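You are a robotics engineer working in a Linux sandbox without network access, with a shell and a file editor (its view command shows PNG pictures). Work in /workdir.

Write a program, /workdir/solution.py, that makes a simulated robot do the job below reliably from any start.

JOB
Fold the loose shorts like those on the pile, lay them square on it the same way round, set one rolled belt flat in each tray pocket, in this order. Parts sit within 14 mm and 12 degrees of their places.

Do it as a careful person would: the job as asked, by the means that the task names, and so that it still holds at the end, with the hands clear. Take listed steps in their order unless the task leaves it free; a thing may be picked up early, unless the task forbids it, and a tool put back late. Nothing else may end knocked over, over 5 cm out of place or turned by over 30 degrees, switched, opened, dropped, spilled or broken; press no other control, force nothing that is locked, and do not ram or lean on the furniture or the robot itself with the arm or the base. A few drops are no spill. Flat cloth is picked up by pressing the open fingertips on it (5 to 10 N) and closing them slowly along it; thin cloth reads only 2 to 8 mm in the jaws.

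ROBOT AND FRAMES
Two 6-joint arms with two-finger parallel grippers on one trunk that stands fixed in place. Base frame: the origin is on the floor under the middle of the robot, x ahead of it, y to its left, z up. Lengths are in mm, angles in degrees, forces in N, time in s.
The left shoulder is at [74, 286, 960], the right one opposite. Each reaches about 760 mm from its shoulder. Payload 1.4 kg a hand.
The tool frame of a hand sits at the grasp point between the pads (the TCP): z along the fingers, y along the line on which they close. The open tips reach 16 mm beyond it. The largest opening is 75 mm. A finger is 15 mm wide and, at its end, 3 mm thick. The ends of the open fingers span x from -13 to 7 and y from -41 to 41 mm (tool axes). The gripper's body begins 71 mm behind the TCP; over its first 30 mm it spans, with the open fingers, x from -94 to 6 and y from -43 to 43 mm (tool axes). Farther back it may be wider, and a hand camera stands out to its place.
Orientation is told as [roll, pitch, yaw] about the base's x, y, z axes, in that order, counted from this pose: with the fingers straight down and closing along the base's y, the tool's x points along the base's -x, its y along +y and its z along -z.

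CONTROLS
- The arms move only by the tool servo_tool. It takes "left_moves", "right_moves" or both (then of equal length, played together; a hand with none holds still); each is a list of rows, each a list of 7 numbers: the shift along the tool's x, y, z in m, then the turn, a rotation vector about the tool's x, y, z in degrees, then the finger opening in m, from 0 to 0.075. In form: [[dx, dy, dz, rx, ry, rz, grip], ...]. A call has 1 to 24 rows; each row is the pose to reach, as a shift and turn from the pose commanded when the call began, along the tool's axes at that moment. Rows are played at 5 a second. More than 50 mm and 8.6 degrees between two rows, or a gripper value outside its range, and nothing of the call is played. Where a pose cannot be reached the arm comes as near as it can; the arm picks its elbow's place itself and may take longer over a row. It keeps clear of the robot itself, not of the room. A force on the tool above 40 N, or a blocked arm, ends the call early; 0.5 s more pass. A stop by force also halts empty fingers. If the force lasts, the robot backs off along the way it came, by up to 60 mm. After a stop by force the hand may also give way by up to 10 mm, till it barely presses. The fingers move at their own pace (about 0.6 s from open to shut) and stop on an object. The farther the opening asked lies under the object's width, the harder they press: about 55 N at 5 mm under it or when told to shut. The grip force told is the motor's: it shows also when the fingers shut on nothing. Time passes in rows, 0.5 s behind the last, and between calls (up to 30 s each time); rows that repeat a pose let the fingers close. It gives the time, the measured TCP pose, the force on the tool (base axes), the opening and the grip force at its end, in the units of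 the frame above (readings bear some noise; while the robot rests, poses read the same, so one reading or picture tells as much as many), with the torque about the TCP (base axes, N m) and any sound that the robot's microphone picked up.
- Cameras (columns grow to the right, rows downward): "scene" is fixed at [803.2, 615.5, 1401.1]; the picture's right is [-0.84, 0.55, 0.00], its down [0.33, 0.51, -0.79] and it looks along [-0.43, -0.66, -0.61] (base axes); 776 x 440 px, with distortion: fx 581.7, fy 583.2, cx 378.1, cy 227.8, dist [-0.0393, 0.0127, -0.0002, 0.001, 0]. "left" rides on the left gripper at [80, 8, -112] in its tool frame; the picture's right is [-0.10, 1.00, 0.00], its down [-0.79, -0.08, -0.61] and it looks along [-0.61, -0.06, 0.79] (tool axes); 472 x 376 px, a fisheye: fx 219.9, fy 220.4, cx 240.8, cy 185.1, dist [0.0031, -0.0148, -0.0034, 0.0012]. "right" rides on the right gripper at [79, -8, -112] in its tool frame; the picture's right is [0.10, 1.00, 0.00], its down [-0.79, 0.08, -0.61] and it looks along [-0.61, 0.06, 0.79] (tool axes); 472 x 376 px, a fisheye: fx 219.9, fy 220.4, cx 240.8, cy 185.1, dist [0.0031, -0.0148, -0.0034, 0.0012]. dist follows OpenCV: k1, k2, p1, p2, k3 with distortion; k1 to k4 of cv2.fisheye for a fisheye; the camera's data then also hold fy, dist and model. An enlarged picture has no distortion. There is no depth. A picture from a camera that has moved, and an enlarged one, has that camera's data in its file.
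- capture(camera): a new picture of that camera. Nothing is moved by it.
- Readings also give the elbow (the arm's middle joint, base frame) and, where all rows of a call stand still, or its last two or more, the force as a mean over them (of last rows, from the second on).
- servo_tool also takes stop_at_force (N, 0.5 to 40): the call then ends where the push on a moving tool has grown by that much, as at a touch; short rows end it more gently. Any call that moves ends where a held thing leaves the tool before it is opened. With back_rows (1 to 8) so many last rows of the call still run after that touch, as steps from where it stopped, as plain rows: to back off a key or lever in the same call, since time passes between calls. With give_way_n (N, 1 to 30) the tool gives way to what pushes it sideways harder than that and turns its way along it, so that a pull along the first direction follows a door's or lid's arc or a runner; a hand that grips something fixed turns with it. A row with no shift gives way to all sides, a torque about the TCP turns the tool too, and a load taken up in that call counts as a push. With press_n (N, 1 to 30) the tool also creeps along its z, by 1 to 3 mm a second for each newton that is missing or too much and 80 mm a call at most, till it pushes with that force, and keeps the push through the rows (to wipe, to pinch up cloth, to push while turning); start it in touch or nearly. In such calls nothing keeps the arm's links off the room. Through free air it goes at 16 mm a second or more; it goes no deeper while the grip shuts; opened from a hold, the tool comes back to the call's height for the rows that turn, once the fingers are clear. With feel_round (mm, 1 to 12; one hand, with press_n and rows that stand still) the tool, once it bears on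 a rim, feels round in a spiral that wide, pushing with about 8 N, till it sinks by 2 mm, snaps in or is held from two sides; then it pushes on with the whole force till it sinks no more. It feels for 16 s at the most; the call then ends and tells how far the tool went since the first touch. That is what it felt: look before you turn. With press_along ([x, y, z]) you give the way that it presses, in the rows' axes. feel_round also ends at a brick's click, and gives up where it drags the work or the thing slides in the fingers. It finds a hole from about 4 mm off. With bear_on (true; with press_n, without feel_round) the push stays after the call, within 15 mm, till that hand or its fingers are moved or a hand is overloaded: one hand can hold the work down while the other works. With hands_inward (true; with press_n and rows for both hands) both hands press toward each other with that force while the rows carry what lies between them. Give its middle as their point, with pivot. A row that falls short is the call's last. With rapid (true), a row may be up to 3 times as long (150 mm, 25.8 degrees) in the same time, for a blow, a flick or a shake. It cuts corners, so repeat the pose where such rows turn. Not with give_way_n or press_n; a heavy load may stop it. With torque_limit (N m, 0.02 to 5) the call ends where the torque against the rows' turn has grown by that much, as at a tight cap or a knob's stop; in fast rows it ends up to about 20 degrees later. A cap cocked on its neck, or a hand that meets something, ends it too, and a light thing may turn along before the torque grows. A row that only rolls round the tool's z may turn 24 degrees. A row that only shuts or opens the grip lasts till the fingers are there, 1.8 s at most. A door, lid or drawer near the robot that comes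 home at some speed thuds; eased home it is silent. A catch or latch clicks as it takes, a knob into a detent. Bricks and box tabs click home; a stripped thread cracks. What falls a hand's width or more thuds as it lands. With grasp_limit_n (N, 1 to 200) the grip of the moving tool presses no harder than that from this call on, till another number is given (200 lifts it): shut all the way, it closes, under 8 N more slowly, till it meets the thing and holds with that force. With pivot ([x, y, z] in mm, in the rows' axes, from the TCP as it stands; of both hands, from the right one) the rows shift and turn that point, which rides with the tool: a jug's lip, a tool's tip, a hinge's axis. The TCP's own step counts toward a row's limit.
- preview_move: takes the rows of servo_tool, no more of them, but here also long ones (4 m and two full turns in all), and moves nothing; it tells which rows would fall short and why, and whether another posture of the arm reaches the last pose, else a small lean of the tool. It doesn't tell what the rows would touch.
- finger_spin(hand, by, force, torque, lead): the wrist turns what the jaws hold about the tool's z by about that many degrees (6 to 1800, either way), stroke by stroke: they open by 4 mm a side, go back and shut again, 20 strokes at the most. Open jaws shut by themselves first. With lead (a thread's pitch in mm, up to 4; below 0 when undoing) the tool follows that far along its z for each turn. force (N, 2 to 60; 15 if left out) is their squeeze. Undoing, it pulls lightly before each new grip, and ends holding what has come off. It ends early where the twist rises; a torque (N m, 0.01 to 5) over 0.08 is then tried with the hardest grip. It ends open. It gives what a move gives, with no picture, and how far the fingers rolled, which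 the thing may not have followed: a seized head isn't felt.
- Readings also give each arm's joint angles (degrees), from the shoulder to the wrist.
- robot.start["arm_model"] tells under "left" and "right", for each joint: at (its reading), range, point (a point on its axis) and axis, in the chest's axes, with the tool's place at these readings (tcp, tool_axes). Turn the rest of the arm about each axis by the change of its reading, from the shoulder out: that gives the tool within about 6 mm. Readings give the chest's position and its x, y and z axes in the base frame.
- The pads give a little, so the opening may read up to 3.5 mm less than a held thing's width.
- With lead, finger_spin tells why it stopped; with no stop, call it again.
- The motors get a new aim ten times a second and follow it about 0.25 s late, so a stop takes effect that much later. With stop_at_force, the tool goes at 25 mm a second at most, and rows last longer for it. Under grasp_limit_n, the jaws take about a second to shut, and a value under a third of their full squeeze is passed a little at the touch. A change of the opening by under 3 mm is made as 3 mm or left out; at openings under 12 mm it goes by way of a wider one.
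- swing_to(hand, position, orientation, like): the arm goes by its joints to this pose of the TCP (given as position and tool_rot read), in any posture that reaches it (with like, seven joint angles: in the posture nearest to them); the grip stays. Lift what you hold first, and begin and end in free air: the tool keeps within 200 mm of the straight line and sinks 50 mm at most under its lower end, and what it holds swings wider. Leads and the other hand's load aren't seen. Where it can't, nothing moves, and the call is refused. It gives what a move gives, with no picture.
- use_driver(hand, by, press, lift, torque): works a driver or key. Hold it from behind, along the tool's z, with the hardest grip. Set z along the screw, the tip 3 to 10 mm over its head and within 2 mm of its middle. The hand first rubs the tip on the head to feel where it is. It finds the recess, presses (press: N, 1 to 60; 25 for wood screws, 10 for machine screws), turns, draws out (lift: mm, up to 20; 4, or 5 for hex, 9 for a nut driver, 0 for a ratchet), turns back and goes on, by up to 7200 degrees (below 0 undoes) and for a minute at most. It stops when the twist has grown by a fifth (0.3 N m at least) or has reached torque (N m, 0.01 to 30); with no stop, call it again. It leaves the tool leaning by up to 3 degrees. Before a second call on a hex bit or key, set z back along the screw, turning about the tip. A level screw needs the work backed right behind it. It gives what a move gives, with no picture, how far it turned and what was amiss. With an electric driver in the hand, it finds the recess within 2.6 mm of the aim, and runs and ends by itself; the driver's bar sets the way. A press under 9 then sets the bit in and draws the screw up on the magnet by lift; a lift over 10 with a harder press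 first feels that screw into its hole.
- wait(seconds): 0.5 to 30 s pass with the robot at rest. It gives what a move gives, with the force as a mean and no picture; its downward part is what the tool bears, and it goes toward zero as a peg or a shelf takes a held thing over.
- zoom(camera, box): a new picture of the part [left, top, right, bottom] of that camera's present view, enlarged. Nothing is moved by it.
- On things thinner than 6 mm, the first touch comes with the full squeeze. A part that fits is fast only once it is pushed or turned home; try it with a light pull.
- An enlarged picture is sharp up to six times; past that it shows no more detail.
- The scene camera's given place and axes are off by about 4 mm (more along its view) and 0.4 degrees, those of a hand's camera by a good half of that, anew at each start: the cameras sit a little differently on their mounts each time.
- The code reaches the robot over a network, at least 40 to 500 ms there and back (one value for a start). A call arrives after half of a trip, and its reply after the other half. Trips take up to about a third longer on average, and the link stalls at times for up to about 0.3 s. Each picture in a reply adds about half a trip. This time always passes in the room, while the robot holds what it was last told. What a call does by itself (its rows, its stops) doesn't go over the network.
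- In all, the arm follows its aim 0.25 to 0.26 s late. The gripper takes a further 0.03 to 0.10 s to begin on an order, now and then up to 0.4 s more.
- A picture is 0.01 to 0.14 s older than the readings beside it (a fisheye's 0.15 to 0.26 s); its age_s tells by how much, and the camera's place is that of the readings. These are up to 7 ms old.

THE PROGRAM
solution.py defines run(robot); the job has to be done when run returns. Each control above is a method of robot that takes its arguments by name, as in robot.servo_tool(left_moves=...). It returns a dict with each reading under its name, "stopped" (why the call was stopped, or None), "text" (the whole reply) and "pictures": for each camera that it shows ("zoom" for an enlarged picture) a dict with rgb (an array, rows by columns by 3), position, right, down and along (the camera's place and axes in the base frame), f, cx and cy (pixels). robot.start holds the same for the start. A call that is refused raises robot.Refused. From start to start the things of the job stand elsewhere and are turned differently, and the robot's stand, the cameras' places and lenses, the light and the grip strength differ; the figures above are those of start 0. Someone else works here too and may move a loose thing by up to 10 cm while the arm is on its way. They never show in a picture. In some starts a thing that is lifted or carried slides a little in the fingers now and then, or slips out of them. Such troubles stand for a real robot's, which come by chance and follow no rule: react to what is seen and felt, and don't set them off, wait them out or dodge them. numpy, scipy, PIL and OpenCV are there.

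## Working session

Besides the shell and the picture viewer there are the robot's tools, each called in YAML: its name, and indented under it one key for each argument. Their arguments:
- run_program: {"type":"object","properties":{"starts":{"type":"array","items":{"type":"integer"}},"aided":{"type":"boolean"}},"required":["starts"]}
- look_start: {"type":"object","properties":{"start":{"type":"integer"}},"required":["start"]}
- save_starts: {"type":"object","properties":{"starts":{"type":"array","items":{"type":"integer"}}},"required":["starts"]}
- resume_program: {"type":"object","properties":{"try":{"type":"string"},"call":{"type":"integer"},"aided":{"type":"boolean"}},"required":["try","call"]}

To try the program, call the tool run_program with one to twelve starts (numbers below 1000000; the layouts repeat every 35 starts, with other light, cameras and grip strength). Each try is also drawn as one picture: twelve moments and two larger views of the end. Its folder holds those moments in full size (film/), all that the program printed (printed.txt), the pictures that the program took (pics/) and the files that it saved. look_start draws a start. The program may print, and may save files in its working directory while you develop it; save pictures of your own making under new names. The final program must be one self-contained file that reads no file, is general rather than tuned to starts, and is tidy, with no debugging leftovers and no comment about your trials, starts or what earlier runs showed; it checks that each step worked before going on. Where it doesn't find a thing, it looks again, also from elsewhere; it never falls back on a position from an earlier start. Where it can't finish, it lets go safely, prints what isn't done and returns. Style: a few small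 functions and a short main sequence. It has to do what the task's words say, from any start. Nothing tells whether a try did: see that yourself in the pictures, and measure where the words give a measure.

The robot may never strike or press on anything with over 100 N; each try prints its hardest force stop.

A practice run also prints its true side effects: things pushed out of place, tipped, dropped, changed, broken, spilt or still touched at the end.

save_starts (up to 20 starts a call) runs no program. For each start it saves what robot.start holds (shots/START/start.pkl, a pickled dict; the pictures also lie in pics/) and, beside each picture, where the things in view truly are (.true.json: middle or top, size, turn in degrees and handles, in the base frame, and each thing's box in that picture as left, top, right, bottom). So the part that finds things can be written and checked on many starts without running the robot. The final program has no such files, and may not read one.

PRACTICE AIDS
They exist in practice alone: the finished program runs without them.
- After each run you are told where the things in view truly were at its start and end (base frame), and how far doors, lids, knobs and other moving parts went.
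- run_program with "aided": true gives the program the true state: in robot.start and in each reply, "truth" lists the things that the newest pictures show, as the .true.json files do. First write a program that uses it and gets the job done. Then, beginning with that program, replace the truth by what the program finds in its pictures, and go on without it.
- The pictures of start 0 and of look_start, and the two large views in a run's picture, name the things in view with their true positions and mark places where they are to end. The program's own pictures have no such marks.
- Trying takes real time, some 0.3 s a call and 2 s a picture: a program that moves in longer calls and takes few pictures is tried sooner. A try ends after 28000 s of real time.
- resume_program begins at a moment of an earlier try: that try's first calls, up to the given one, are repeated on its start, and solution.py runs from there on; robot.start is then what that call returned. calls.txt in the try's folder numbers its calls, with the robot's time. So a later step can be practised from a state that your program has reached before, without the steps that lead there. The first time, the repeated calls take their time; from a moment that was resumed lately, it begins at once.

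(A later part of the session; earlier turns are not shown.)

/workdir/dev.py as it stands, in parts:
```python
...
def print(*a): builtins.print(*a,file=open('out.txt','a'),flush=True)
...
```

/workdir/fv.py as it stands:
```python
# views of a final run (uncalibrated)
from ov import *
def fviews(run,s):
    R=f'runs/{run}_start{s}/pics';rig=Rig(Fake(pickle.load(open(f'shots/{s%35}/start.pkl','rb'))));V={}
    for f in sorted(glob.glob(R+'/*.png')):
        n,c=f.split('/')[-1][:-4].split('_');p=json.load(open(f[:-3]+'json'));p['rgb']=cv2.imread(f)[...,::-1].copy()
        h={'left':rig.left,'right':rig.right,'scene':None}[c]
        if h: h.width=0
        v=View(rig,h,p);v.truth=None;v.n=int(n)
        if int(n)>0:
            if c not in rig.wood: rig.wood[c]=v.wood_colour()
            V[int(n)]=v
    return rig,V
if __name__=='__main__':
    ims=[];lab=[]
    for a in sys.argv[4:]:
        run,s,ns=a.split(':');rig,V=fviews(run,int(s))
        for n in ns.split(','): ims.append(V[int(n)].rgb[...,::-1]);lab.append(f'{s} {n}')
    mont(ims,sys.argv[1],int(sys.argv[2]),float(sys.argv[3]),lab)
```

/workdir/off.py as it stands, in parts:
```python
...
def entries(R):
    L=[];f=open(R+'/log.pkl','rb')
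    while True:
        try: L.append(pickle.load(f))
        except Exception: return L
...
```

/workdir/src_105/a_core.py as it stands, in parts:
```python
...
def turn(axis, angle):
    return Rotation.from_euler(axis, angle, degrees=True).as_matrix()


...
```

run_program:
  starts: [281,282,283,284,286,288,289,292,293,295,296,298]

```text
start 281: the program ran to its end; ended at 845 s after 594 calls; force stops 0; side effects: none; picture: runs/105_start281/film.png
truly, at the start (base frame, mm): blue work shorts middle [444.0, 148.0, 773.0], its own corners (two of the hem, then the upper outer ends) [[395.0, 148.0, 741.0], [431.0, 39.0, 741.0], [539.0, 53.0, 747.0], [533.0, 178.0, 742.0]], the middle of its top edge [489.0, 85.0, 741.0], 18% lying open; orange tray middle [676.0, -133.0, 751.0], turned 76.0 degrees; rolled belt middle [535.0, -155.0, 758.0], turned 87.0 degrees; rolled belt middle [409.0, -327.0, 758.0], turned -90.0 degrees; rolled belt middle [328.0, -203.0, 758.0], turned 162.0 degrees; rolled belt middle [423.0, -213.0, 758.0], turned -161.0 degrees; clip body middle [320.0, -460.0, 759.0], turned -86.0 degrees; clip body middle [405.0, -464.0, 759.0], turned -97.0 degrees; clip body middle [490.0, -468.0, 759.0], turned -81.0 degrees; lot tag middle [565.0, -460.0, 759.0], turned -82.0 degrees
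truly, at the end (base frame, mm): blue work shorts middle [451.0, 605.0, 782.0], its own corners (two of the hem, then the upper outer ends) [[519.0, 456.0, 778.0], [480.0, 418.0, 778.0], [579.0, 541.0, 812.0], [583.0, 548.0, 793.0]], the middle of its top edge [607.0, 704.0, 782.0], 32% lying open; orange tray middle [670.0, -130.0, 751.0], turned 76.0 degrees; rolled belt middle [695.0, -174.0, 762.0], turned 82.0 degrees; rolled belt middle [643.0, -86.0, 762.0], turned -59.0 degrees; rolled belt middle [624.0, -157.0, 762.0], turned 158.0 degrees; rolled belt middle [713.0, -103.0, 762.0], turned -156.0 degrees; clip body middle [320.0, -460.0, 759.0], turned -86.0 degrees; clip body middle [405.0, -464.0, 759.0], turned -97.0 degrees; clip body middle [490.0, -468.0, 759.0], turned -81.0 degrees; folded work shorts middle [473.0, 582.0, 764.0], turned -91.0 degrees; lot tag middle [565.0, -460.0, 759.0], turned -82.0 degrees; looped wire rope middle [330.0, -765.0, 759.0], turned -90.0 degrees

start 282: the program ran to its end; ended at 839 s after 559 calls; force stops 0; side effects: none; picture: runs/105_start282/film.png
truly, at the start (base frame, mm): blue work shorts middle [331.0, 276.0, 773.0], its own corners (two of the hem, then the upper outer ends) [[285.0, 292.0, 741.0], [285.0, 177.0, 741.0], [392.0, 156.0, 747.0], [425.0, 278.0, 742.0]], the middle of its top edge [354.0, 202.0, 741.0], 18% lying open; orange tray middle [600.0, 76.0, 751.0], turned -22.0 degrees; rolled belt middle [284.0, -268.0, 758.0], turned -61.0 degrees; rolled belt middle [427.0, -108.0, 758.0], turned -57.0 degrees; rolled belt middle [430.0, 30.0, 758.0], turned 175.0 degrees; rolled belt middle [310.0, 85.0, 758.0], turned 119.0 degrees; clip body middle [305.0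, -364.0, 759.0], turned -97.0 degrees; clip body middle [220.0, -360.0, 759.0], turned -86.0 degrees; clip body middle [390.0, -368.0, 759.0], turned -81.0 degrees; lot tag middle [465.0, -360.0, 759.0], turned -82.0 degrees
truly, at the end (base frame, mm): blue work shorts middle [405.0, 680.0, 784.0], its own corners (two of the hem, then the upper outer ends) [[520.0, 549.0, 759.0], [464.0, 508.0, 774.0], [537.0, 656.0, 805.0], [508.0, 630.0, 777.0]], the middle of its top edge [536.0, 811.0, 770.0], 30% lying open; orange tray middle [598.0, 72.0, 751.0], turned -23.0 degrees; rolled belt middle [551.0, 56.0, 762.0], turned -82.0 degrees; rolled belt middle [619.0, 24.0, 762.0], turned -58.0 degrees; rolled belt middle [646.0, 94.0, 762.0], turned 164.0 degrees; rolled belt middle [582.0, 121.0, 762.0], turned 98.0 degrees; clip body middle [390.0, -368.0, 759.0], turned -81.0 degrees; clip body middle [305.0, -364.0, 759.0], turned -97.0 degrees; lot tag middle [465.0, -360.0, 759.0], turned -82.0 degrees; folded work shorts middle [391.0, 665.0, 764.0], turned -85.0 degrees; clip body middle [220.0, -360.0, 759.0], turned -86.0 degrees; looped wire rope middle [230.0, -665.0, 759.0], turned -90.0 degrees; rope rest middle [230.0, -650.0, 747.0], turned -90.0 degrees; leaflet middle [639.0, -650.0, 873.0], turned -90.0 degrees

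start 283: the program ran to its end; ended at 669 s after 482 calls; force stops 0; side effects: none; picture: runs/105_start283/film.png
truly, at the start (base frame, mm): blue work shorts middle [500.0, 282.0, 773.0], its own corners (two of the hem, then the upper outer ends) [[452.0, 279.0, 741.0], [494.0, 173.0, 741.0], [601.0, 194.0, 747.0], [587.0, 319.0, 742.0]], the middle of its top edge [549.0, 222.0, 741.0], 18% lying open; orange tray middle [614.0, -12.0, 751.0], turned 131.0 degrees; rolled belt middle [330.0, -115.0, 758.0], turned 165.0 degrees; rolled belt middle [430.0, -13.0, 758.0], turned -158.0 degrees; rolled belt middle [313.0, -243.0, 758.0], turned -153.0 degrees; rolled belt middle [508.0, -263.0, 758.0], turned 67.0 degrees; clip body middle [320.0, -360.0, 759.0], turned -86.0 degrees; clip body middle [405.0, -364.0, 759.0], turned -97.0 degrees; clip body middle [490.0, -368.0, 759.0], turned -81.0 degrees; lot tag middle [565.0, -360.0, 759.0], turned -82.0 degrees
truly, at the end (base frame, mm): blue work shorts middle [491.0, 671.0, 783.0], its own corners (two of the hem, then the upper outer ends) [[610.0, 537.0, 782.0], [576.0, 503.0, 779.0], [616.0, 669.0, 823.0], [631.0, 658.0, 789.0]], the middle of its top edge [592.0, 830.0, 783.0], 31% lying open; orange tray middle [620.0, -8.0, 751.0], turned 131.0 degrees; rolled belt middle [620.0, 44.0, 762.0], turned 162.0 degrees; rolled belt middle [665.0, -13.0, 762.0], turned -170.0 degrees; rolled belt middle [568.0, -6.0, 762.0], turned -134.0 degrees; rolled belt middle [616.0, -64.0, 762.0], turned 85.0 degrees; clip body middle [405.0, -364.0, 759.0], turned -97.0 degrees; clip body middle [320.0, -360.0, 759.0], turned -86.0 degrees; clip body middle [490.0, -368.0, 759.0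], turned -81.0 degrees; looped wire rope middle [330.0, -665.0, 759.0], turned -90.0 degrees; lot tag middle [565.0, -360.0, 759.0], turned -82.0 degrees; rope rest middle [330.0, -650.0, 747.0], turned -90.0 degrees; folded work shorts middle [514.0, 653.0, 764.0], turned -77.0 degrees; folded work shorts middle [515.0, 644.0, 748.0], turned -81.0 degrees

start 284: the program ran to its end; ended at 935 s after 519 calls; force stops 0; side effects: none; picture: runs/105_start284/film.png
truly, at the start (base frame, mm): blue work shorts middle [482.0, 461.0, 773.0], its own corners (two of the hem, then the upper outer ends) [[434.0, 459.0, 741.0], [472.0, 351.0, 741.0], [580.0, 368.0, 747.0], [570.0, 494.0, 742.0]], the middle of its top edge [529.0, 399.0, 741.0], 18% lying open; orange tray middle [530.0, 102.0, 751.0], turned -158.0 degrees; rolled belt middle [285.0, 20.0, 758.0], turned -75.0 degrees; rolled belt middle [454.0, -127.0, 758.0], turned 79.0 degrees; rolled belt middle [346.0, 235.0, 758.0], turned 89.0 degrees; rolled belt middle [377.0, 70.0, 758.0], turned 173.0 degrees; clip body middle [270.0, -210.0, 759.0], turned -86.0 degrees; clip body middle [355.0, -214.0, 759.0], turned -97.0 degrees; clip body middle [440.0, -218.0, 759.0], turned -81.0 degrees; lot tag middle [515.0, -210.0, 759.0], turned -82.0 degrees
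truly, at the end (base frame, mm): blue work shorts middle [472.0, 857.0, 783.0], its own corners (two of the hem, then the upper outer ends) [[559.0, 707.0, 792.0], [538.0, 681.0, 775.0], [603.0, 842.0, 809.0], [622.0, 839.0, 796.0]], the middle of its top edge [600.0, 997.0, 781.0], 31% lying open; orange tray middle [533.0, 106.0, 751.0], turned -157.0 degrees; rolled belt middle [517.0, 54.0, 762.0], turned -87.0 degrees; rolled belt middle [489.0, 123.0, 762.0], turned 100.0 degrees; rolled belt middle [553.0, 147.0, 762.0], turned 69.0 degrees; rolled belt middle [577.0, 78.0, 762.0], turned 159.0 degrees; looped wire rope middle [280.0, -515.0, 759.0], turned -90.0 degrees; rope rest middle [280.0, -500.0, 747.0], turned -90.0 degrees; leaflet middle [689.0, -500.0, 873.0], turned -90.0 degrees; clip body middle [440.0, -218.0, 759.0], turned -81.0 degrees; clip body middle [355.0, -214.0, 759.0], turned -97.0 degrees; lot tag middle [515.0, -210.0, 759.0], turned -82.0 degrees; clip body middle [270.0, -210.0, 759.0], turned -86.0 degrees

start 286: the program ran to its end; ended at 752 s after 532 calls; force stops 0; side effects: none; picture: runs/105_start286/film.png
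truly, at the start (base frame, mm): blue work shorts middle [404.0, 463.0, 773.0], its own corners (two of the hem, then the upper outer ends) [[358.0, 479.0, 741.0], [358.0, 364.0, 741.0], [465.0, 344.0, 747.0], [498.0, 465.0, 742.0]], the middle of its top edge [427.0, 389.0, 741.0], 18% lying open; orange tray middle [599.0, 197.0, 751.0], turned -8.0 degrees; rolled belt middle [391.0, 131.0, 758.0], turned 175.0 degrees; rolled belt middle [455.0, -28.0, 758.0], turned 33.0 degrees; rolled belt middle [309.0, -52.0, 758.0], turned 38.0 degrees; rolled belt middle [603.0, 49.0, 758.0], turned -49.0 degrees; looped wire rope middle [330.0, -515.0, 759.0], turned -90.0 degrees; rope rest middle [330.0, -500.0, 747.0], turned -90.0 degrees; clip body middle [320.0, -210.0, 759.0], turned -86.0 degrees; clip body middle [405.0, -214.0, 759.0], turned -97.0 degrees; clip body middle [490.0, -218.0, 759.0], turned -81.0 degrees; lot tag middle [565.0, -210.0, 759.0], turned -82.0 degrees
truly, at the end (base frame, mm): blue work shorts middle [476.0, 917.0, 785.0], its own corners (two of the hem, then the upper outer ends) [[601.0, 786.0, 779.0], [561.0, 752.0, 785.0], [601.0, 899.0, 826.0], [595.0, 882.0, 780.0]], the middle of its top edge [584.0, 1059.0, 768.0], 29% lying open; orange tray middle [611.0, 191.0, 751.0], turned -16.0 degrees; rolled belt middle [637.0, 149.0, 762.0], turned 142.0 degrees; rolled belt middle [585.0, 236.0, 762.0], turned 26.0 degrees; rolled belt middle [569.0, 165.0, 762.0], turned 15.0 degrees; rolled belt middle [655.0, 213.0, 762.0], turned -58.0 degrees; looped wire rope middle [330.0, -515.0, 759.0], turned -90.0 degrees; rope rest middle [330.0, -500.0, 747.0], turned -90.0 degrees; clip body middle [405.0, -214.0, 759.0], turned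 -97.0 degrees; clip body middle [320.0, -210.0, 759.0], turned -86.0 degrees; clip body middle [490.0, -218.0, 759.0], turned -81.0 degrees; lot tag middle [565.0, -210.0, 759.0], turned -82.0 degrees

start 288: the program ran to its end; ended at 673 s after 521 calls; force stops 0; side effects: none; picture: runs/105_start288/film.png
truly, at the start (base frame, mm): blue work shorts middle [517.0, 260.0, 773.0], its own corners (two of the hem, then the upper outer ends) [[471.0, 275.0, 741.0], [473.0, 160.0, 741.0], [580.0, 141.0, 747.0], [611.0, 263.0, 742.0]], the middle of its top edge [541.0, 186.0, 741.0], 18% lying open; orange tray middle [596.0, -174.0, 751.0], turned 155.0 degrees; rolled belt middle [428.0, -244.0, 758.0], turned 82.0 degrees; rolled belt middle [323.0, -264.0, 758.0], turned -14.0 degrees; rolled belt middle [327.0, -2.0, 758.0], turned -37.0 degrees; rolled belt middle [432.0, 82.0, 758.0], turned -152.0 degrees; clip body middle [320.0, -360.0, 759.0], turned -86.0 degrees; clip body middle [405.0, -364.0, 759.0], turned -97.0 degrees; clip body middle [490.0, -368.0, 759.0], turned -81.0 degrees; lot tag middle [565.0, -360.0, 759.0], turned -82.0 degrees
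truly, at the end (base frame, mm): blue work shorts middle [520.0, 725.0, 784.0], its own corners (two of the hem, then the upper outer ends) [[648.0, 611.0, 783.0], [628.0, 573.0, 784.0], [660.0, 715.0, 810.0], [632.0, 721.0, 775.0]], the middle of its top edge [624.0, 879.0, 779.0], 29% lying open; orange tray middle [600.0, -171.0, 751.0], turned 156.0 degrees; rolled belt middle [551.0, -189.0, 762.0], turned 86.0 degrees; rolled belt middle [580.0, -121.0, 762.0], turned -15.0 degrees; rolled belt middle [617.0, -218.0, 762.0], turned -76.0 degrees; rolled belt middle [648.0, -155.0, 762.0], turned 178.0 degrees; clip body middle [320.0, -360.0, 759.0], turned -86.0 degrees; clip body middle [405.0, -364.0, 759.0], turned -97.0 degrees; clip body middle [490.0, -368.0, 759.0], turned -81.0 degrees; looped wire rope middle [330.0, -665.0, 759.0], turned -90.0 degrees; rope rest middle [330.0, -650.0, 747.0], turned -90.0 degrees; lot tag middle [565.0, -360.0, 759.0], turned -82.0 degrees; folded work shorts middle [537.0, 702.0, 764.0], turned -75.0 degrees

start 289: the program ran to its end; ended at 805 s after 532 calls; force stops 0; side effects: none; picture: runs/105_start289/film.png
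truly, at the start (base frame, mm): blue work shorts middle [383.0, 352.0, 773.0], its own corners (two of the hem, then the upper outer ends) [[336.0, 364.0, 741.0], [344.0, 249.0, 741.0], [452.0, 237.0, 747.0], [477.0, 360.0, 742.0]], the middle of its top edge [411.0, 280.0, 741.0], 18% lying open; orange tray middle [534.0, -118.0, 751.0], turned -9.0 degrees; rolled belt middle [322.0, 100.0, 758.0], turned -37.0 degrees; rolled belt middle [395.0, -97.0, 758.0], turned 51.0 degrees; rolled belt middle [319.0, -8.0, 758.0], turned -161.0 degrees; rolled belt middle [334.0, -220.0, 758.0], turned -100.0 degrees; looped wire rope middle [280.0, -615.0, 759.0], turned -90.0 degrees; clip body middle [270.0, -310.0, 759.0], turned -86.0 degrees; clip body middle [355.0, -314.0, 759.0], turned -97.0 degrees; rope rest middle [280.0, -600.0, 747.0], turned -90.0 degrees; clip body middle [440.0, -318.0, 759.0], turned -81.0 degrees; lot tag middle [515.0, -310.0, 759.0], turned -82.0 degrees
truly, at the end (base frame, mm): blue work shorts middle [451.0, 772.0, 783.0], its own corners (two of the hem, then the upper outer ends) [[474.0, 598.0, 783.0], [447.0, 580.0, 785.0], [571.0, 697.0, 809.0], [561.0, 684.0, 788.0]], the middle of its top edge [618.0, 855.0, 758.0], 30% lying open; orange tray middle [537.0, -116.0, 751.0], turned -8.0 degrees; rolled belt middle [574.0, -88.0, 762.0], turned -80.0 degrees; rolled belt middle [505.0, -75.0, 762.0], turned 45.0 degrees; rolled belt middle [564.0, -159.0, 762.0], turned 165.0 degrees; rolled belt middle [497.0, -147.0, 762.0], turned -98.0 degrees; clip body middle [355.0, -314.0, 759.0], turned -97.0 degrees; clip body middle [440.0, -318.0, 759.0], turned -81.0 degrees; looped wire rope middle [280.0, -615.0, 759.0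], turned -90.0 degrees; clip body middle [270.0, -310.0, 759.0], turned -86.0 degrees; lot tag middle [515.0, -310.0, 759.0], turned -82.0 degrees; rope rest middle [280.0, -600.0, 747.0], turned -90.0 degrees; folded work shorts middle [446.0, 727.0, 764.0], turned -113.0 degrees; folded work shorts middle [449.0, 731.0, 748.0], turned -115.0 degrees; leaflet middle [689.0, -600.0, 873.0], turned -90.0 degrees

start 292: the program ran to its end; ended at 663 s after 500 calls; force stops 0; side effects: none; picture: runs/105_start292/film.png
truly, at the start (base frame, mm): blue work shorts middle [535.0, 284.0, 773.0], its own corners (two of the hem, then the upper outer ends) [[490.0, 301.0, 741.0], [485.0, 187.0, 741.0], [592.0, 163.0, 747.0], [629.0, 282.0, 742.0]], the middle of its top edge [555.0, 210.0, 741.0], 18% lying open; orange tray middle [747.0, -97.0, 751.0], turned -113.0 degrees; rolled belt middle [395.0, -151.0, 758.0], turned -91.0 degrees; rolled belt middle [405.0, -302.0, 758.0], turned 138.0 degrees; rolled belt middle [400.0, 39.0, 758.0], turned 73.0 degrees; rolled belt middle [551.0, -195.0, 758.0], turned 5.0 degrees; clip body middle [370.0, -410.0, 759.0], turned -86.0 degrees; clip body middle [455.0, -414.0, 759.0], turned -97.0 degrees; clip body middle [540.0, -418.0, 759.0], turned -81.0 degrees
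truly, at the end (base frame, mm): blue work shorts middle [535.0, 678.0, 783.0], its own corners (two of the hem, then the upper outer ends) [[613.0, 511.0, 787.0], [596.0, 498.0, 782.0], [661.0, 630.0, 822.0], [638.0, 649.0, 774.0]], the middle of its top edge [676.0, 791.0, 780.0], 30% lying open; orange tray middle [741.0, -89.0, 751.0], turned -109.0 degrees; rolled belt middle [717.0, -39.0, 762.0], turned -79.0 degrees; rolled belt middle [692.0, -110.0, 762.0], turned 169.0 degrees; rolled belt middle [763.0, -132.0, 762.0], turned 55.0 degrees; rolled belt middle [790.0, -66.0, 762.0], turned 24.0 degrees; clip body middle [370.0, -410.0, 759.0], turned -86.0 degrees; clip body middle [455.0, -414.0, 759.0], turned -97.0 degrees; clip body middle [540.0, -418.0, 759.0], turned -81.0 degrees; looped wire rope middle [380.0, -715.0, 759.0], turned -90.0 degrees; lot tag middle [615.0, -410.0, 759.0], turned -82.0 degrees; rope rest middle [380.0, -700.0, 747.0], turned -90.0 degrees; folded work shorts middle [556.0, 660.0, 764.0], turned -88.0 degrees

start 293: the program ran to its end; ended at 658 s after 502 calls; force stops 0; side effects: none; picture: runs/105_start293/film.png
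truly, at the start (base frame, mm): blue work shorts middle [450.0, 246.0, 773.0], its own corners (two of the hem, then the upper outer ends) [[408.0, 271.0, 741.0], [383.0, 159.0, 741.0], [483.0, 116.0, 747.0], [542.0, 228.0, 742.0]], the middle of its top edge [456.0, 169.0, 741.0], 18% lying open; orange tray middle [579.0, -93.0, 751.0], turned 10.0 degrees; rolled belt middle [419.0, -195.0, 758.0], turned -61.0 degrees; rolled belt middle [395.0, -308.0, 758.0], turned -45.0 degrees; rolled belt middle [378.0, 27.0, 758.0], turned 177.0 degrees; rolled belt middle [521.0, -307.0, 758.0], turned -119.0 degrees; clip body middle [370.0, -410.0, 759.0], turned -86.0 degrees; clip body middle [455.0, -414.0, 759.0], turned -97.0 degrees; clip body middle [540.0, -418.0, 759.0], turned -81.0 degrees; lot tag middle [615.0, -410.0, 759.0], turned -82.0 degrees
truly, at the end (base frame, mm): blue work shorts middle [615.0, 666.0, 783.0], its own corners (two of the hem, then the upper outer ends) [[695.0, 503.0, 793.0], [670.0, 480.0, 785.0], [744.0, 618.0, 814.0], [724.0, 635.0, 776.0]], the middle of its top edge [755.0, 789.0, 787.0], 30% lying open; orange tray middle [585.0, -89.0, 751.0], turned 9.0 degrees; rolled belt middle [623.0, -123.0, 762.0], turned -60.0 degrees; rolled belt middle [555.0, -132.0, 762.0], turned -25.0 degrees; rolled belt middle [540.0, -58.0, 762.0], turned 157.0 degrees; rolled belt middle [615.0, -48.0, 762.0], turned -93.0 degrees; clip body middle [370.0, -410.0, 759.0], turned -86.0 degrees; clip body middle [455.0, -414.0, 759.0], turned -97.0 degrees; clip body middle [540.0, -418.0, 759.0], turned -81.0 degrees; looped wire rope middle [380.0, -715.0, 759.0], turned -90.0 degrees; lot tag middle [615.0, -410.0, 759.0], turned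 -82.0 degrees; rope rest middle [380.0, -700.0, 747.0], turned -90.0 degrees

start 295: the program ran to its end; ended at 877 s after 564 calls; force stops 0; side effects: none; picture: runs/105_start295/film.png
truly, at the start (base frame, mm): blue work shorts middle [442.0, 362.0, 773.0], its own corners (two of the hem, then the upper outer ends) [[394.0, 359.0, 741.0], [438.0, 253.0, 741.0], [544.0, 275.0, 747.0], [528.0, 400.0, 742.0]], the middle of its top edge [492.0, 303.0, 741.0], 18% lying open; orange tray middle [711.0, 2.0, 751.0], turned 65.0 degrees; rolled belt middle [361.0, 126.0, 758.0], turned 77.0 degrees; rolled belt middle [326.0, -63.0, 758.0], turned 50.0 degrees; rolled belt middle [469.0, 34.0, 758.0], turned -165.0 degrees; rolled belt middle [516.0, -161.0, 758.0], turned 143.0 degrees; clip body middle [270.0, -310.0, 759.0], turned -86.0 degrees; clip body middle [355.0, -314.0, 759.0], turned -97.0 degrees; looped wire rope middle [280.0, -615.0, 759.0], turned -90.0 degrees; rope rest middle [280.0, -600.0, 747.0], turned -90.0 degrees; clip body middle [440.0, -318.0, 759.0], turned -81.0 degrees; lot tag middle [515.0, -310.0, 759.0], turned -82.0 degrees
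truly, at the end (base frame, mm): blue work shorts middle [463.0, 800.0, 783.0], its own corners (two of the hem, then the upper outer ends) [[538.0, 652.0, 793.0], [503.0, 620.0, 781.0], [593.0, 751.0, 805.0], [581.0, 765.0, 773.0]], the middle of its top edge [613.0, 912.0, 778.0], 31% lying open; orange tray middle [711.0, -7.0, 751.0], turned 62.0 degrees; rolled belt middle [724.0, -55.0, 762.0], turned 30.0 degrees; rolled belt middle [660.0, -20.0, 762.0], turned -180.0 degrees; rolled belt middle [758.0, 7.0, 762.0], turned 168.0 degrees; rolled belt middle [694.0, 44.0, 762.0], turned 144.0 degrees; clip body middle [355.0, -314.0, 759.0], turned -97.0 degrees; clip body middle [440.0, -318.0, 759.0], turned -81.0 degrees; looped wire rope middle [280.0, -615.0, 759.0], turned -90.0 degrees; clip body middle [270.0, -310.0, 759.0], turned -86.0 degrees; lot tag middle [514.0, -309.0, 759.0], turned -84.0 degrees; rope rest middle [280.0, -600.0, 747.0], turned -90.0 degrees; leaflet middle [691.0, -600.0, 873.0], turned -91.0 degrees; folded work shorts middle [472.0, 776.0, 764.0], turned -92.0 degrees

start 296: the program ran to its end; ended at 793 s after 495 calls; force stops 0; side effects: none; picture: runs/105_start296/film.png
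truly, at the start (base frame, mm): blue work shorts middle [350.0, 335.0, 773.0], its own corners (two of the hem, then the upper outer ends) [[302.0, 328.0, 741.0], [354.0, 225.0, 741.0], [458.0, 255.0, 747.0], [433.0, 378.0, 742.0]], the middle of its top edge [404.0, 279.0, 741.0], 18% lying open; orange tray middle [613.0, -162.0, 751.0], turned -125.0 degrees; rolled belt middle [411.0, 159.0, 758.0], turned 180.0 degrees; rolled belt middle [405.0, -221.0, 758.0], turned -17.0 degrees; rolled belt middle [422.0, -103.0, 758.0], turned -2.0 degrees; rolled belt middle [358.0, 3.0, 758.0], turned -40.0 degrees; clip body middle [270.0, -310.0, 759.0], turned -86.0 degrees; clip body middle [355.0, -314.0, 759.0], turned -97.0 degrees; clip body middle [440.0, -318.0, 759.0], turned -81.0 degrees; lot tag middle [515.0, -310.0, 759.0], turned -82.0 degrees
truly, at the end (base frame, mm): blue work shorts middle [500.0, 714.0, 784.0], its own corners (two of the hem, then the upper outer ends) [[516.0, 543.0, 784.0], [499.0, 531.0, 785.0], [592.0, 617.0, 818.0], [616.0, 628.0, 797.0]], the middle of its top edge [670.0, 778.0, 779.0], 29% lying open; orange tray middle [613.0, -159.0, 751.0], turned -124.0 degrees; rolled belt middle [661.0, -151.0, 762.0], turned 142.0 degrees; rolled belt middle [563.0, -166.0, 762.0], turned -16.0 degrees; rolled belt middle [619.0, -211.0, 762.0], turned -24.0 degrees; rolled belt middle [604.0, -107.0, 762.0], turned -67.0 degrees; clip body middle [355.0, -314.0, 759.0], turned -97.0 degrees; clip body middle [440.0, -318.0, 759.0], turned -81.0 degrees; looped wire rope middle [280.0, -615.0, 759.0], turned -90.0 degrees; clip body middle [270.0, -310.0, 759.0], turned -86.0 degrees; lot tag middle [515.0, -310.0, 759.0],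 turned -82.0 degrees; rope rest middle [280.0, -600.0, 747.0], turned -90.0 degrees; folded work shorts middle [494.0, 675.0, 764.0], turned -114.0 degrees; leaflet middle [689.0, -600.0, 873.0], turned -90.0 degrees

start 298: the program ran to its end; ended at 825 s after 514 calls; force stops 0; side effects: none; picture: runs/105_start298/film.png
truly, at the start (base frame, mm): blue work shorts middle [365.0, 428.0, 773.0], its own corners (two of the hem, then the upper outer ends) [[317.0, 436.0, 741.0], [335.0, 323.0, 741.0], [444.0, 320.0, 747.0], [458.0, 445.0, 742.0]], the middle of its top edge [399.0, 359.0, 741.0], 18% lying open; orange tray middle [554.0, -72.0, 751.0], turned 17.0 degrees; rolled belt middle [393.0, -68.0, 758.0], turned -9.0 degrees; rolled belt middle [310.0, -4.0, 758.0], turned 97.0 degrees; rolled belt middle [228.0, -153.0, 758.0], turned 10.0 degrees; rolled belt middle [465.0, 175.0, 758.0], turned -117.0 degrees; clip body middle [305.0, -264.0, 759.0], turned -97.0 degrees; clip body middle [390.0, -268.0, 759.0], turned -81.0 degrees; clip body middle [220.0, -260.0, 759.0], turned -86.0 degrees; lot tag middle [465.0, -260.0, 759.0], turned -82.0 degrees
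truly, at the end (base frame, mm): blue work shorts middle [388.0, 817.0, 783.0], its own corners (two of the hem, then the upper outer ends) [[534.0, 727.0, 781.0], [518.0, 685.0, 786.0], [526.0, 840.0, 812.0], [512.0, 827.0, 778.0]], the middle of its top edge [449.0, 990.0, 770.0], 30% lying open; orange tray middle [560.0, -69.0, 751.0], turned 17.0 degrees; rolled belt middle [512.0, -45.0, 762.0], turned -23.0 degrees; rolled belt middle [582.0, -24.0, 762.0], turned 75.0 degrees; rolled belt middle [533.0, -115.0, 762.0], turned -11.0 degrees; rolled belt middle [599.0, -97.0, 762.0], turned -146.0 degrees; looped wire rope middle [230.0, -565.0, 759.0], turned -90.0 degrees; rope rest middle [230.0, -550.0, 747.0], turned -90.0 degrees; clip body middle [390.0, -268.0, 759.0], turned -81.0 degrees; clip body middle [305.0, -264.0, 759.0], turned -97.0 degrees; lot tag middle [465.0, -260.0, 759.0], turned -82.0 degrees; leaflet middle [642.0, -550.0, 873.0], turned -91.0 degrees; clip body middle [220.0, -260.0, 759.0], turned -86.0 degrees; folded work shorts middle [412.0, 791.0, 764.0], turned -67.0 degrees
```

```bash
cd /workdir; cat runs/105_start*/printed.txt; cat fe.py; python3 fe.py 105 281,282,283,284,286,288; cp v/a.png v/b.png; python3 fe.py 105 289,292,293,295,296,298
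```

```text
# fe.py run starts : spread, packet, and result with the pile's outline, for final runs
from fv import *
ims=[];lab=[]
for s in map(int,sys.argv[2].split(',')):
    rig,V=fviews(sys.argv[1],s);L=[v for v in V.values() if v.name=='left'];R=[v for v in V.values() if v.name=='right']
    T=[t for t in json.load(open(glob.glob(f'shots/{s%35}/pics/*scene.true.json')[0])) if t['name'].startswith('folded') and t['centre'][2]>760] if 0 else None
    pairs=[(a,b) for a in L for b in R if 2<=b.n-a.n<=3]
    if len(pairs)<2: continue
    after=[v for v in L if v.n>pairs[-1][0].n]
    w=World();w.pile_area=np.zeros(BENCH.x.shape,bool);c=(after[0].eye+after[1].eye)/2;w.pile=c
    o=outline_in(w,after[:2],c+[80,80,0],764);m,h,sz=lie_of(o);w.pile=m
    m2,h2,sz2=lie_of(outline_in(w,after[-2:],m,782))
    print(s,'pile',m[:2].round(),round(h,1),sz.round(),'result',((m2-m)@turn('z',h))[:2].round(),round(h2-h,1),(sz2-sz).round())
    y=(pairs[0][0].eye[1]+pairs[0][1].eye[1])/2
    ims.append(ortho(pairs[0],(150,790,y-370,y+370),2.0,744,0,pts=False))
    p=middle_of(outline_in(w,after[-4:-2],at((500,130)),754))
    ims.append(ortho(after[-4:-2],(p[0]-200,p[0]+200,p[1]-231,p[1]+231),1.25,754,0,pts=False))
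    box=(m[0]-200,m[0]+200,m[1]-231,m[1]+231);im=ortho(after[-2:],box,1.25,782,0,pts=False)[::-1,::-1].copy()
    cv2.polylines(im,[Grid(box[:2],box[2:],1.25).cells(o)],True,(0,0,255),1);ims.append(im[::-1,::-1].copy());lab+=[str(s)]*3
mont(ims,'v/a.png',6,.85,lab)
281 pile [480. 599.] -7.2 [299. 295.] result [-16.  -1.] -4.7 [-1. 24.]
282 pile [399. 688.] 4.4 [292. 312.] result [ 9. -5.] 2.0 [18. 10.]
283 pile [514. 661.] 11.4 [281. 301.] result [-11.  -3.] -0.6 [ 1. 15.]
284 pile [507. 853.] 4.7 [287. 323.] result [-1.  4.] 1.0 [17. 18.]
286 pile [476. 873.] 0.3 [254. 299.] result [-2. 11.] 6.4 [24. 16.]
288 pile [545. 712.] 15.1 [280. 316.] result [-0.  3.] 2.1 [-2. -2.]
289 pile [461. 767.] -23.7 [303. 328.] result [-4. 15.] 1.0 [-2. 24.]
292 pile [557. 667.] 1.3 [272. 301.] result [-11.  -6.] -3.7 [-3. 11.]
293 pile [624. 652.] -1.0 [276. 300.] result [-3. -4.] 0.7 [-6. 20.]
295 pile [468. 769.] -3.3 [260. 295.] result [2. 1.] 1.3 [10. 13.]
296 pile [502. 692.] -25.8 [285. 307.] result [-3.  9.] 1.3 [3. 7.]
298 pile [411. 787.] 22.3 [269. 297.] result [-3.  7.] 4.4 [ 2. 10.]
```

View /workdir/v/b.png

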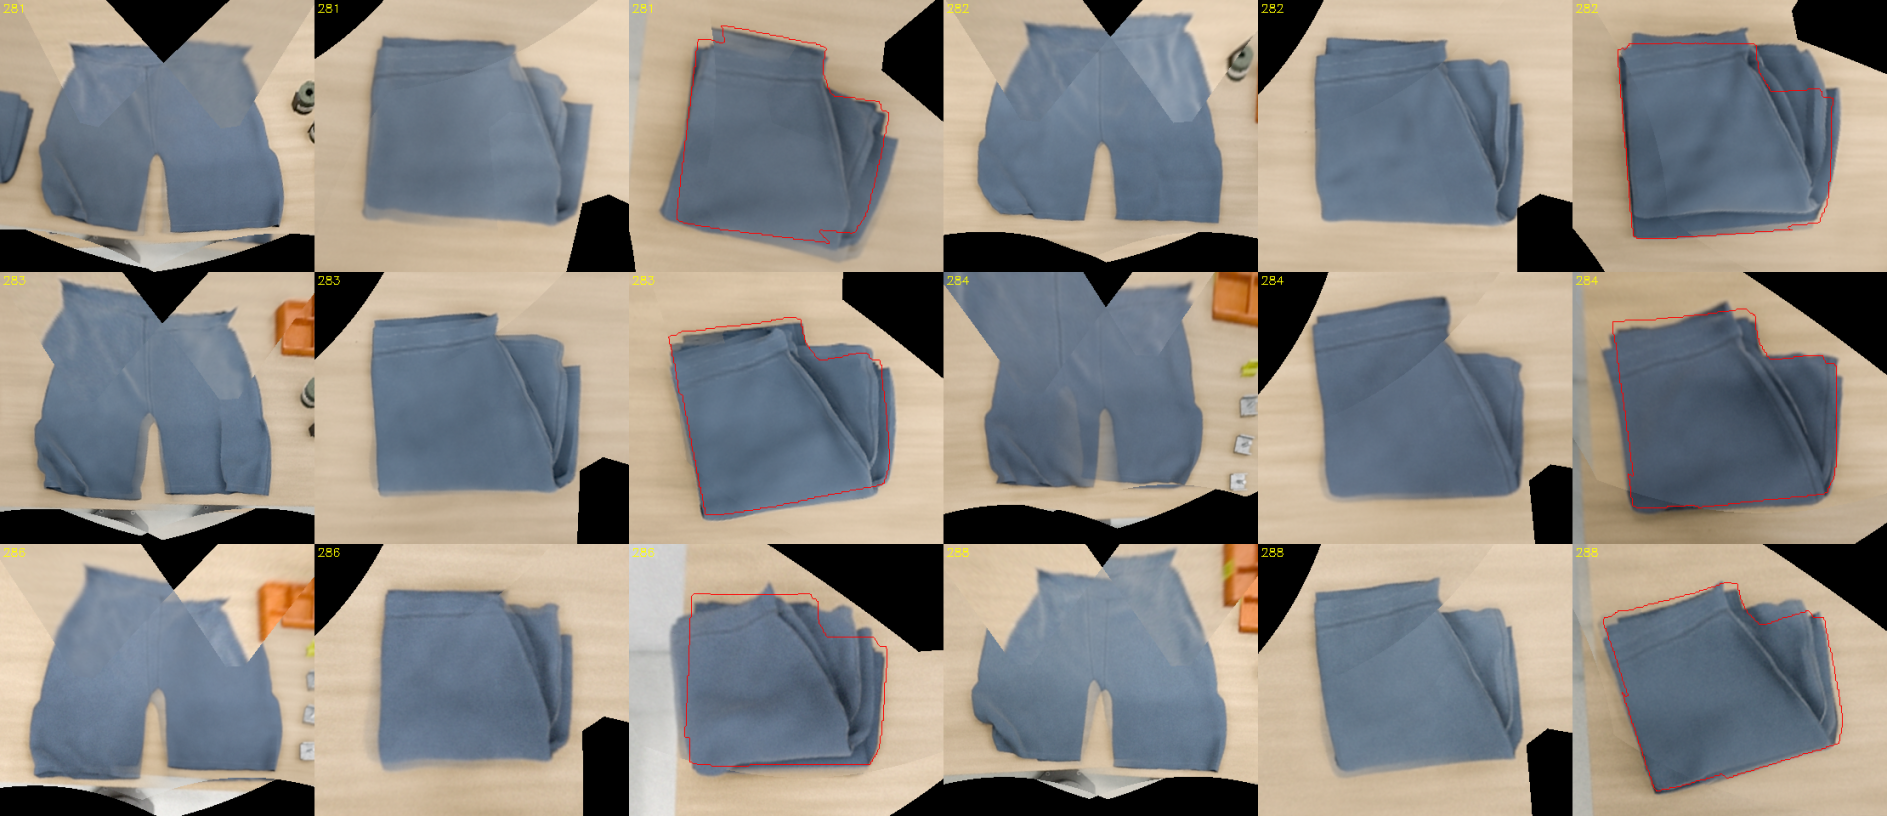

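View /workdir/v/a.png

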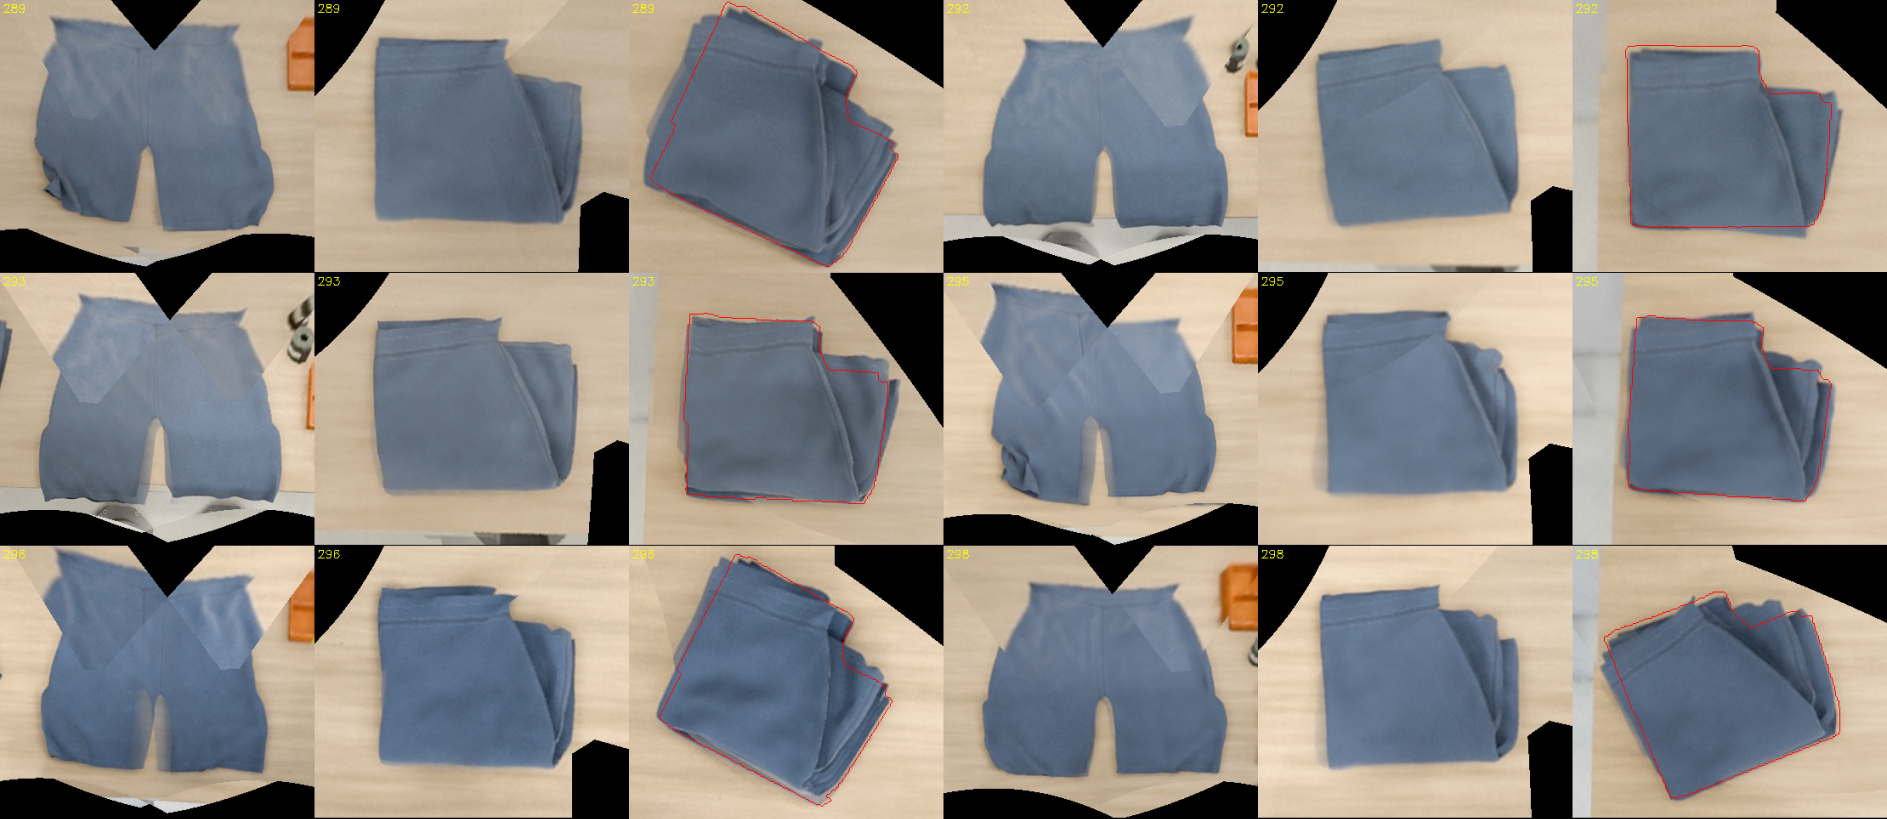

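```bash
cd /workdir && cat > m105.py <<'E'
import numpy as np,json,glob
from off import turn,wrap
D={281:((451,605),(676,-133,76),(670,-130,76),[(695,-174),(643,-86),(624,-157),(713,-103)]),
282:((405,680),(600,76,-22),(598,72,-23),[(551,56),(619,24),(646,94),(582,121)]),
283:((491,671),(614,-12,131),(620,-8,131),[(620,44),(665,-13),(568,-6),(616,-64)]),
284:((472,857),(530,102,-158),(533,106,-157),[(517,54),(489,123),(553,147),(577,78)]),
286:((476,917),(599,197,-8),(611,191,-16),[(637,149),(585,236),(569,165),(655,213)]),
288:((520,725),(596,-174,155),(600,-171,156),[(551,-189),(580,-121),(617,-218),(648,-155)]),
289:((451,772),(534,-118,-9),(537,-116,-8),[(574,-88),(505,-75),(564,-159),(497,-147)]),
292:((535,678),(747,-97,-113),(741,-89,-109),[(717,-39),(692,-110),(763,-132),(790,-66)]),
293:((615,666),(579,-93,10),(585,-89,9),[(623,-123),(555,-132),(540,-58),(615,-48)]),
295:((463,800),(711,2,65),(711,-7,62),[(724,-55),(660,-20),(758,7),(694,44)]),
296:((500,714),(613,-162,-125),(613,-159,-124),[(661,-151),(563,-166),(619,-211),(604,-107)]),
298:((388,817),(554,-72,17),(560,-69,17),[(512,-45),(582,-24),(533,-115),(599,-97)])}
import pickle
from off import entries
def pile(s):
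    for R in sorted(glob.glob('runs/*_start*'),reverse=True):
        try:
            if int(R.split('start')[1])%35!=s%35: continue
            for e in entries(R):
                T=[t for t in e['truth'] or [] if t['name'].startswith('folded') and t['centre'][2]>760]
                if T: return T[0]
        except Exception: pass
for s,(c,t0,t1,B) in D.items():
    out=[]
    for t in (t1,t0):
        L=(np.array(B)-t[:2])@turn('z',t[2])[:2,:2]
        out.append(np.linalg.norm(abs(L)-36,axis=1).max().round(1))
    p=pile(s);h=[v for k,v in p.items() if 'turn' in k or 'yaw' in k][0]
    print(s,'belt off pocket',out[0],'off first pocket place',out[1],'shorts',((np.array(c)-p['centre'][:2])@turn('z',h+90)[:2,:2]).round(),p['centre'],h,p.get('size'))
E
python3 m105.py; cat src/e_pile.py
```

```text
281 belt off pocket 2.5 off first pocket place 8.7 shorts [-22.  24.] [473.0, 581.0, 764.0] -91.0 [317.0, 278.0, 16.0]
282 belt off pocket 3.6 off first pocket place 5.2 shorts [15. 14.] [391.0, 665.0, 764.0] -85.0 [317.0, 278.0, 16.0]
283 belt off pocket 6.0 off first pocket place 5.8 shorts [-22.  26.] [517.0, 650.0, 764.0] -79.0 [317.0, 278.0, 16.0]
284 belt off pocket 9.5 off first pocket place 7.0 shorts [-20.  22.] [494.0, 837.0, 764.0] -84.0 [317.0, 278.0, 16.0]
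286 belt off pocket 2.9 off first pocket place 21.2 shorts [-10.  40.] [487.0, 877.0, 764.0] -89.0 [317.0, 278.0, 16.0]
288 belt off pocket 3.0 off first pocket place 5.3 shorts [-13.  29.] [540.0, 700.0, 764.0] -76.0 [317.0, 278.0, 16.0]
289 belt off pocket 4.5 off first pocket place 4.3 shorts [-13.  43.] [446.0, 727.0, 764.0] -113.0 [317.0, 278.0, 16.0]
292 belt off pocket 4.6 off first pocket place 15.4 shorts [-20.  19.] [556.0, 660.0, 764.0] -88.0 [317.0, 278.0, 16.0]
293 belt off pocket 5.2 off first pocket place 7.6 shorts [-11.  24.] [626.0, 642.0, 764.0] -91.0 [317.0, 278.0, 16.0]
295 belt off pocket 3.1 off first pocket place 12.4 shorts [-10.  24.] [472.0, 776.0, 764.0] -92.0 [317.0, 278.0, 16.0]
296 belt off pocket 4.2 off first pocket place 4.9 shorts [-10.  38.] [494.0, 675.0, 764.0] -114.0 [317.0, 278.0, 16.0]
298 belt off pocket 7.2 off first pocket place 5.1 shorts [-12.  33.] [412.0, 791.0, 764.0] -67.0 [317.0, 278.0, 16.0]
# ---------------------------------------------------------------- onto the pile

def lie_of(outline):
    """Middle, heading and size of folded shorts that have their folds toward the robot and on the left."""
    def slant(side):
        first, last = (rim(outline, middle_of(outline) + s * way(side + 90), side) for s in (-85, 85))
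        return wrap(heading_of(last - first) - side - 90)

    heading = 0
    for _ in range(4):
        heading += (slant(heading + 90) + slant(heading + 180)) / 2
    axes = turn('z', heading)[:2, :2]
    low, high = (outline @ axes).min(0), (outline @ axes).max(0)
    return at(axes @ (low + high) / 2), heading, high - low


def left_to_go(path):
    return np.r_[np.cumsum(np.hypot(*np.diff(path, axis=0).T)[::-1])[::-1], 0]


def trail(path, heading):
    """The headings that a towed packet takes: it swings into line fast on the table, slowly on the pile."""
    headings = [heading]
    for step, on_table in zip(np.diff(path, axis=0), np.interp(left_to_go(path), [100, 400], [0, 1])):
        share, course = np.degrees(np.hypot(*step) / (200 - 100 * on_table)), heading_of(step) + 13 * on_table
        middle = headings[-1] + share / 2 * np.sin(np.radians(course - headings[-1]))
        headings.append(headings[-1] + share * np.sin(np.radians(course - middle)))
    return np.array(headings)


def plan_tow(hand, start, heading, goal, final):
    """A path for the held corner, with the headings, that brings the packet to the goal at the final heading."""
    shares = np.linspace(0, 1, 25)

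    def path(knots):
        return CubicSpline(shares[::6], [start[:2], *knots.reshape(4, 2)])(shares)

    def misses(knots):
        points = path(knots)
        headings, steps = trail(points, heading), np.diff(points, axis=0).T
        steering, lengths = wrap(heading_of(steps) - headings[:-1]), np.hypot(*steps)
        middle_miss = points[-1] - goal[:2] - 180 * (way(headings[-1]) - way(final))[:2]
        return np.r_[middle_miss, 3 * (headings[-1] - final), (0.01 + 0.03 * shares[1:] ** 2) * steering,
                     0.5 * np.maximum(abs(steering) - 60, 0), 0.03 * lengths, 0.2 * np.diff(lengths),
                     2 * np.maximum(np.hypot(*(points - hand.base[:2]).T) - 756, 0)]

    lead = apart(start, goal) / 3 * way(final)[:2]
    guess = [start[:2] + (goal[:2] - start[:2]) * s - 4 * s * (1 - s) * lead for s in (0.25, 0.5, 0.75, 1)]
    points = path(least_squares(misses, np.ravel(guess), max_nfev=60).x)
    return points, trail(points, heading)


def flat_grip(hand, point, heading):
    """The pose with flat jaws at the point, the fingers as near to the heading as the reach allows."""
    radius, bearing = hand.radius(point), hand.bearing(point)
    swing = np.interp(radius, [480, 600, 700, 750], [60, 45, 25, 8])
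    bank = np.interp(radius, [340, 480, 600, 700, 750], [35, 50, 62, 70, 76])
    rotation = lean_on(bearing + np.clip(heading - bearing, -swing, 26) + 90, -1, bank, 0)
    return point - 10 * rotation[:, 2], rotation


def silhouette(grid, view, outline, floor, thickness):
    """The table that a flat thing hides from a view."""
    scales = [(view.eye[2] - TABLE) / (view.eye[2] - floor - share * thickness) for share in (0, 0.5, 1)]
    casts = [view.eye[:2] + (outline - view.eye[:2]) * np.reshape(scale, (-1, 1)) for scale in scales]
    return np.any([grid.fill(cast) for cast in casts], axis=0)


def watch_tow(rig, world):
    """A picture of the towed packet and the pile from the right hand, held high beside them."""
    share = np.interp(world.pile[1], [430, 850], [0, 1])
    rig.swing(rig.right, np.array([30, 30, 55, 30, 55, -112]) + share * np.array([35, 0, 0, -5, 25, 0]))
    return rig.look(rig.right)


def sight_turn(view, pile, shape, held, expected):
    """How far a shape has turned about the held point: the best match of its and the pile's silhouette."""
    grid = Grid((held[0] - 250, held[0] + 450), (held[1] - 480, held[1] + 300), 3.0)
    *colours, seen = grid.sample(view, TABLE)
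    evidence = np.pad(seen * (1.0 * is_cloth(*colours) - is_wood(*colours)), 12).astype(np.float32)
    under, beside = silhouette(grid, view, pile, TABLE + 4, 26), grid.clearance(~grid.fill(pile))
    slips = np.hypot(*np.mgrid[-12:13, -12:13]) ** 2

    def match(angle):
        outline = held[:2] + shape @ turn('z', angle)[:2, :2].T
        columns, rows = np.clip(grid.cells(outline), 0, np.subtract(beside.shape[::-1], 1)).T
        floor = np.maximum(np.interp(beside[rows, columns], [0, 70], [PILE_TOP, TABLE]),
                           held[2] - 8 - 0.4 * np.linalg.norm(shape, axis=1))
        hidden = (under | silhouette(grid, view, outline, floor + 4, 18)).astype(np.float32)
        return (cv2.matchTemplate(evidence, hidden, cv2.TM_CCORR) - 1.25 * slips).max() - 0.1 * (angle - expected) ** 2

    return max(expected + np.arange(-25, 26), key=match)


def take_packet(rig, world):
    """The left hand takes the folded shorts by their near left corner."""
    hand = rig.left
    rig.move({rig.right: (None, None, 0)})
    rig.rest(rig.right)
    world.pile_outline = outline_below(rig, world, world.pile, PILE_TOP - 8)
    place, facing, _ = lie_of(world.pile_outline)
    for _ in range(TRIES):
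        outline = outline_below(rig, world, world.packet, TABLE + 14)
        middle, heading, size = lie_of(outline)
        for inset in range(45, 95, 5):
            edge = rim(outline, middle + (size[1] / 2 - inset) * way(heading + 90), heading + 180)
            held = edge + 12 * way(heading)
            goal = place + turn('z', facing - heading) @ (held - middle) + turn('z', facing) @ [4, 12, 0]
            if hand.radius(goal) < 750:
                break
        rotation = flat_grip(hand, edge, heading + 35)[1]
        rig.swing(hand, hand.posture(at(edge, 930), rotation))
        edges = {hand: (edge + 3 * UP, rotation)}
        scoop(rig, edges, 70, 8)
        if holds(hand, 2.4):
            pull = heading + heading_of((-88, 150 - inset))
            lead = 0.35 * (inset - 38)  # held farther from its corner, the packet turns farther than it seems to
            world.tow = held, goal, pull, facing - heading - lead, 0.93 * (outline[::4] - held[:2])
            return
        withdraw(rig, edges, 70, 16)
    raise Trouble('the folded shorts could not be taken up')


def tow(rig, world):
    """Tow the folded shorts onto the pile in legs, steering by how they are seen to turn."""
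    hand, (point, goal, pull, final, shape) = rig.left, world.tow
    fingers, turned = heading_of(hand.goal[1][:, 2]), 0
    for rest in (430, 280, 170, 85, 0):
        points, headings = plan_tow(hand, point, pull + turned, goal, pull + final)
        to_go = left_to_go(points)
        leg = [i for i in range(1, len(points)) if to_go[i] >= rest][::-int(np.ceil(24 / to_go[-2]))][::-1]
        if not leg:
            continue
        heights = np.interp(to_go, [0, 80], [PILE_TOP + 26, PILE_TOP + 38])
        path = [flat_grip(hand, at(points[i], heights[i]), fingers + headings[i] - pull) for i in leg]
        rig.move({hand: path}, step=45, hold=1, load=0.7)
        rig.settle(hand, within=4 if rest else 2)
        check_hold(hand)
        if rest:
            point = at(points[leg[-1]], heights[leg[-1]])
            view, expected = watch_tow(rig, world), headings[leg[-1]] - pull
            turned = 0.25 * expected + 0.75 * sight_turn(view, world.pile_outline[::4], shape, point, expected)


def leave_packet(rig, world):
    """Draw the fingers off the folded shorts, and see that they lie square on the pile."""
    hand, (place, facing, size) = rig.left, lie_of(world.pile_outline)
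    rig.move({hand: (hand.goal[0] - 6 * UP, None)}, load=0)
    rig.move({hand: (None, None, 28)}, rows=2, hold=1)
    clear = hand.goal[0] - 45 * hand.goal[1][:, 2] - 25 * way(facing)
    rig.move({hand: [(clear, None), (clear + 80 * UP, None)]})
    hand.trim = np.zeros(3)
    rig.rest(rig.right)
    middle, heading, extent = lie_of(outline_below(rig, world, world.pile, PILE_TOP + 10))
    rig.rest(hand)
    if apart(middle, place) > 20 or abs(heading - facing) > 12 or (extent - size).max() > 35:
        raise Trouble('the shorts do not lie square on the pile')
```

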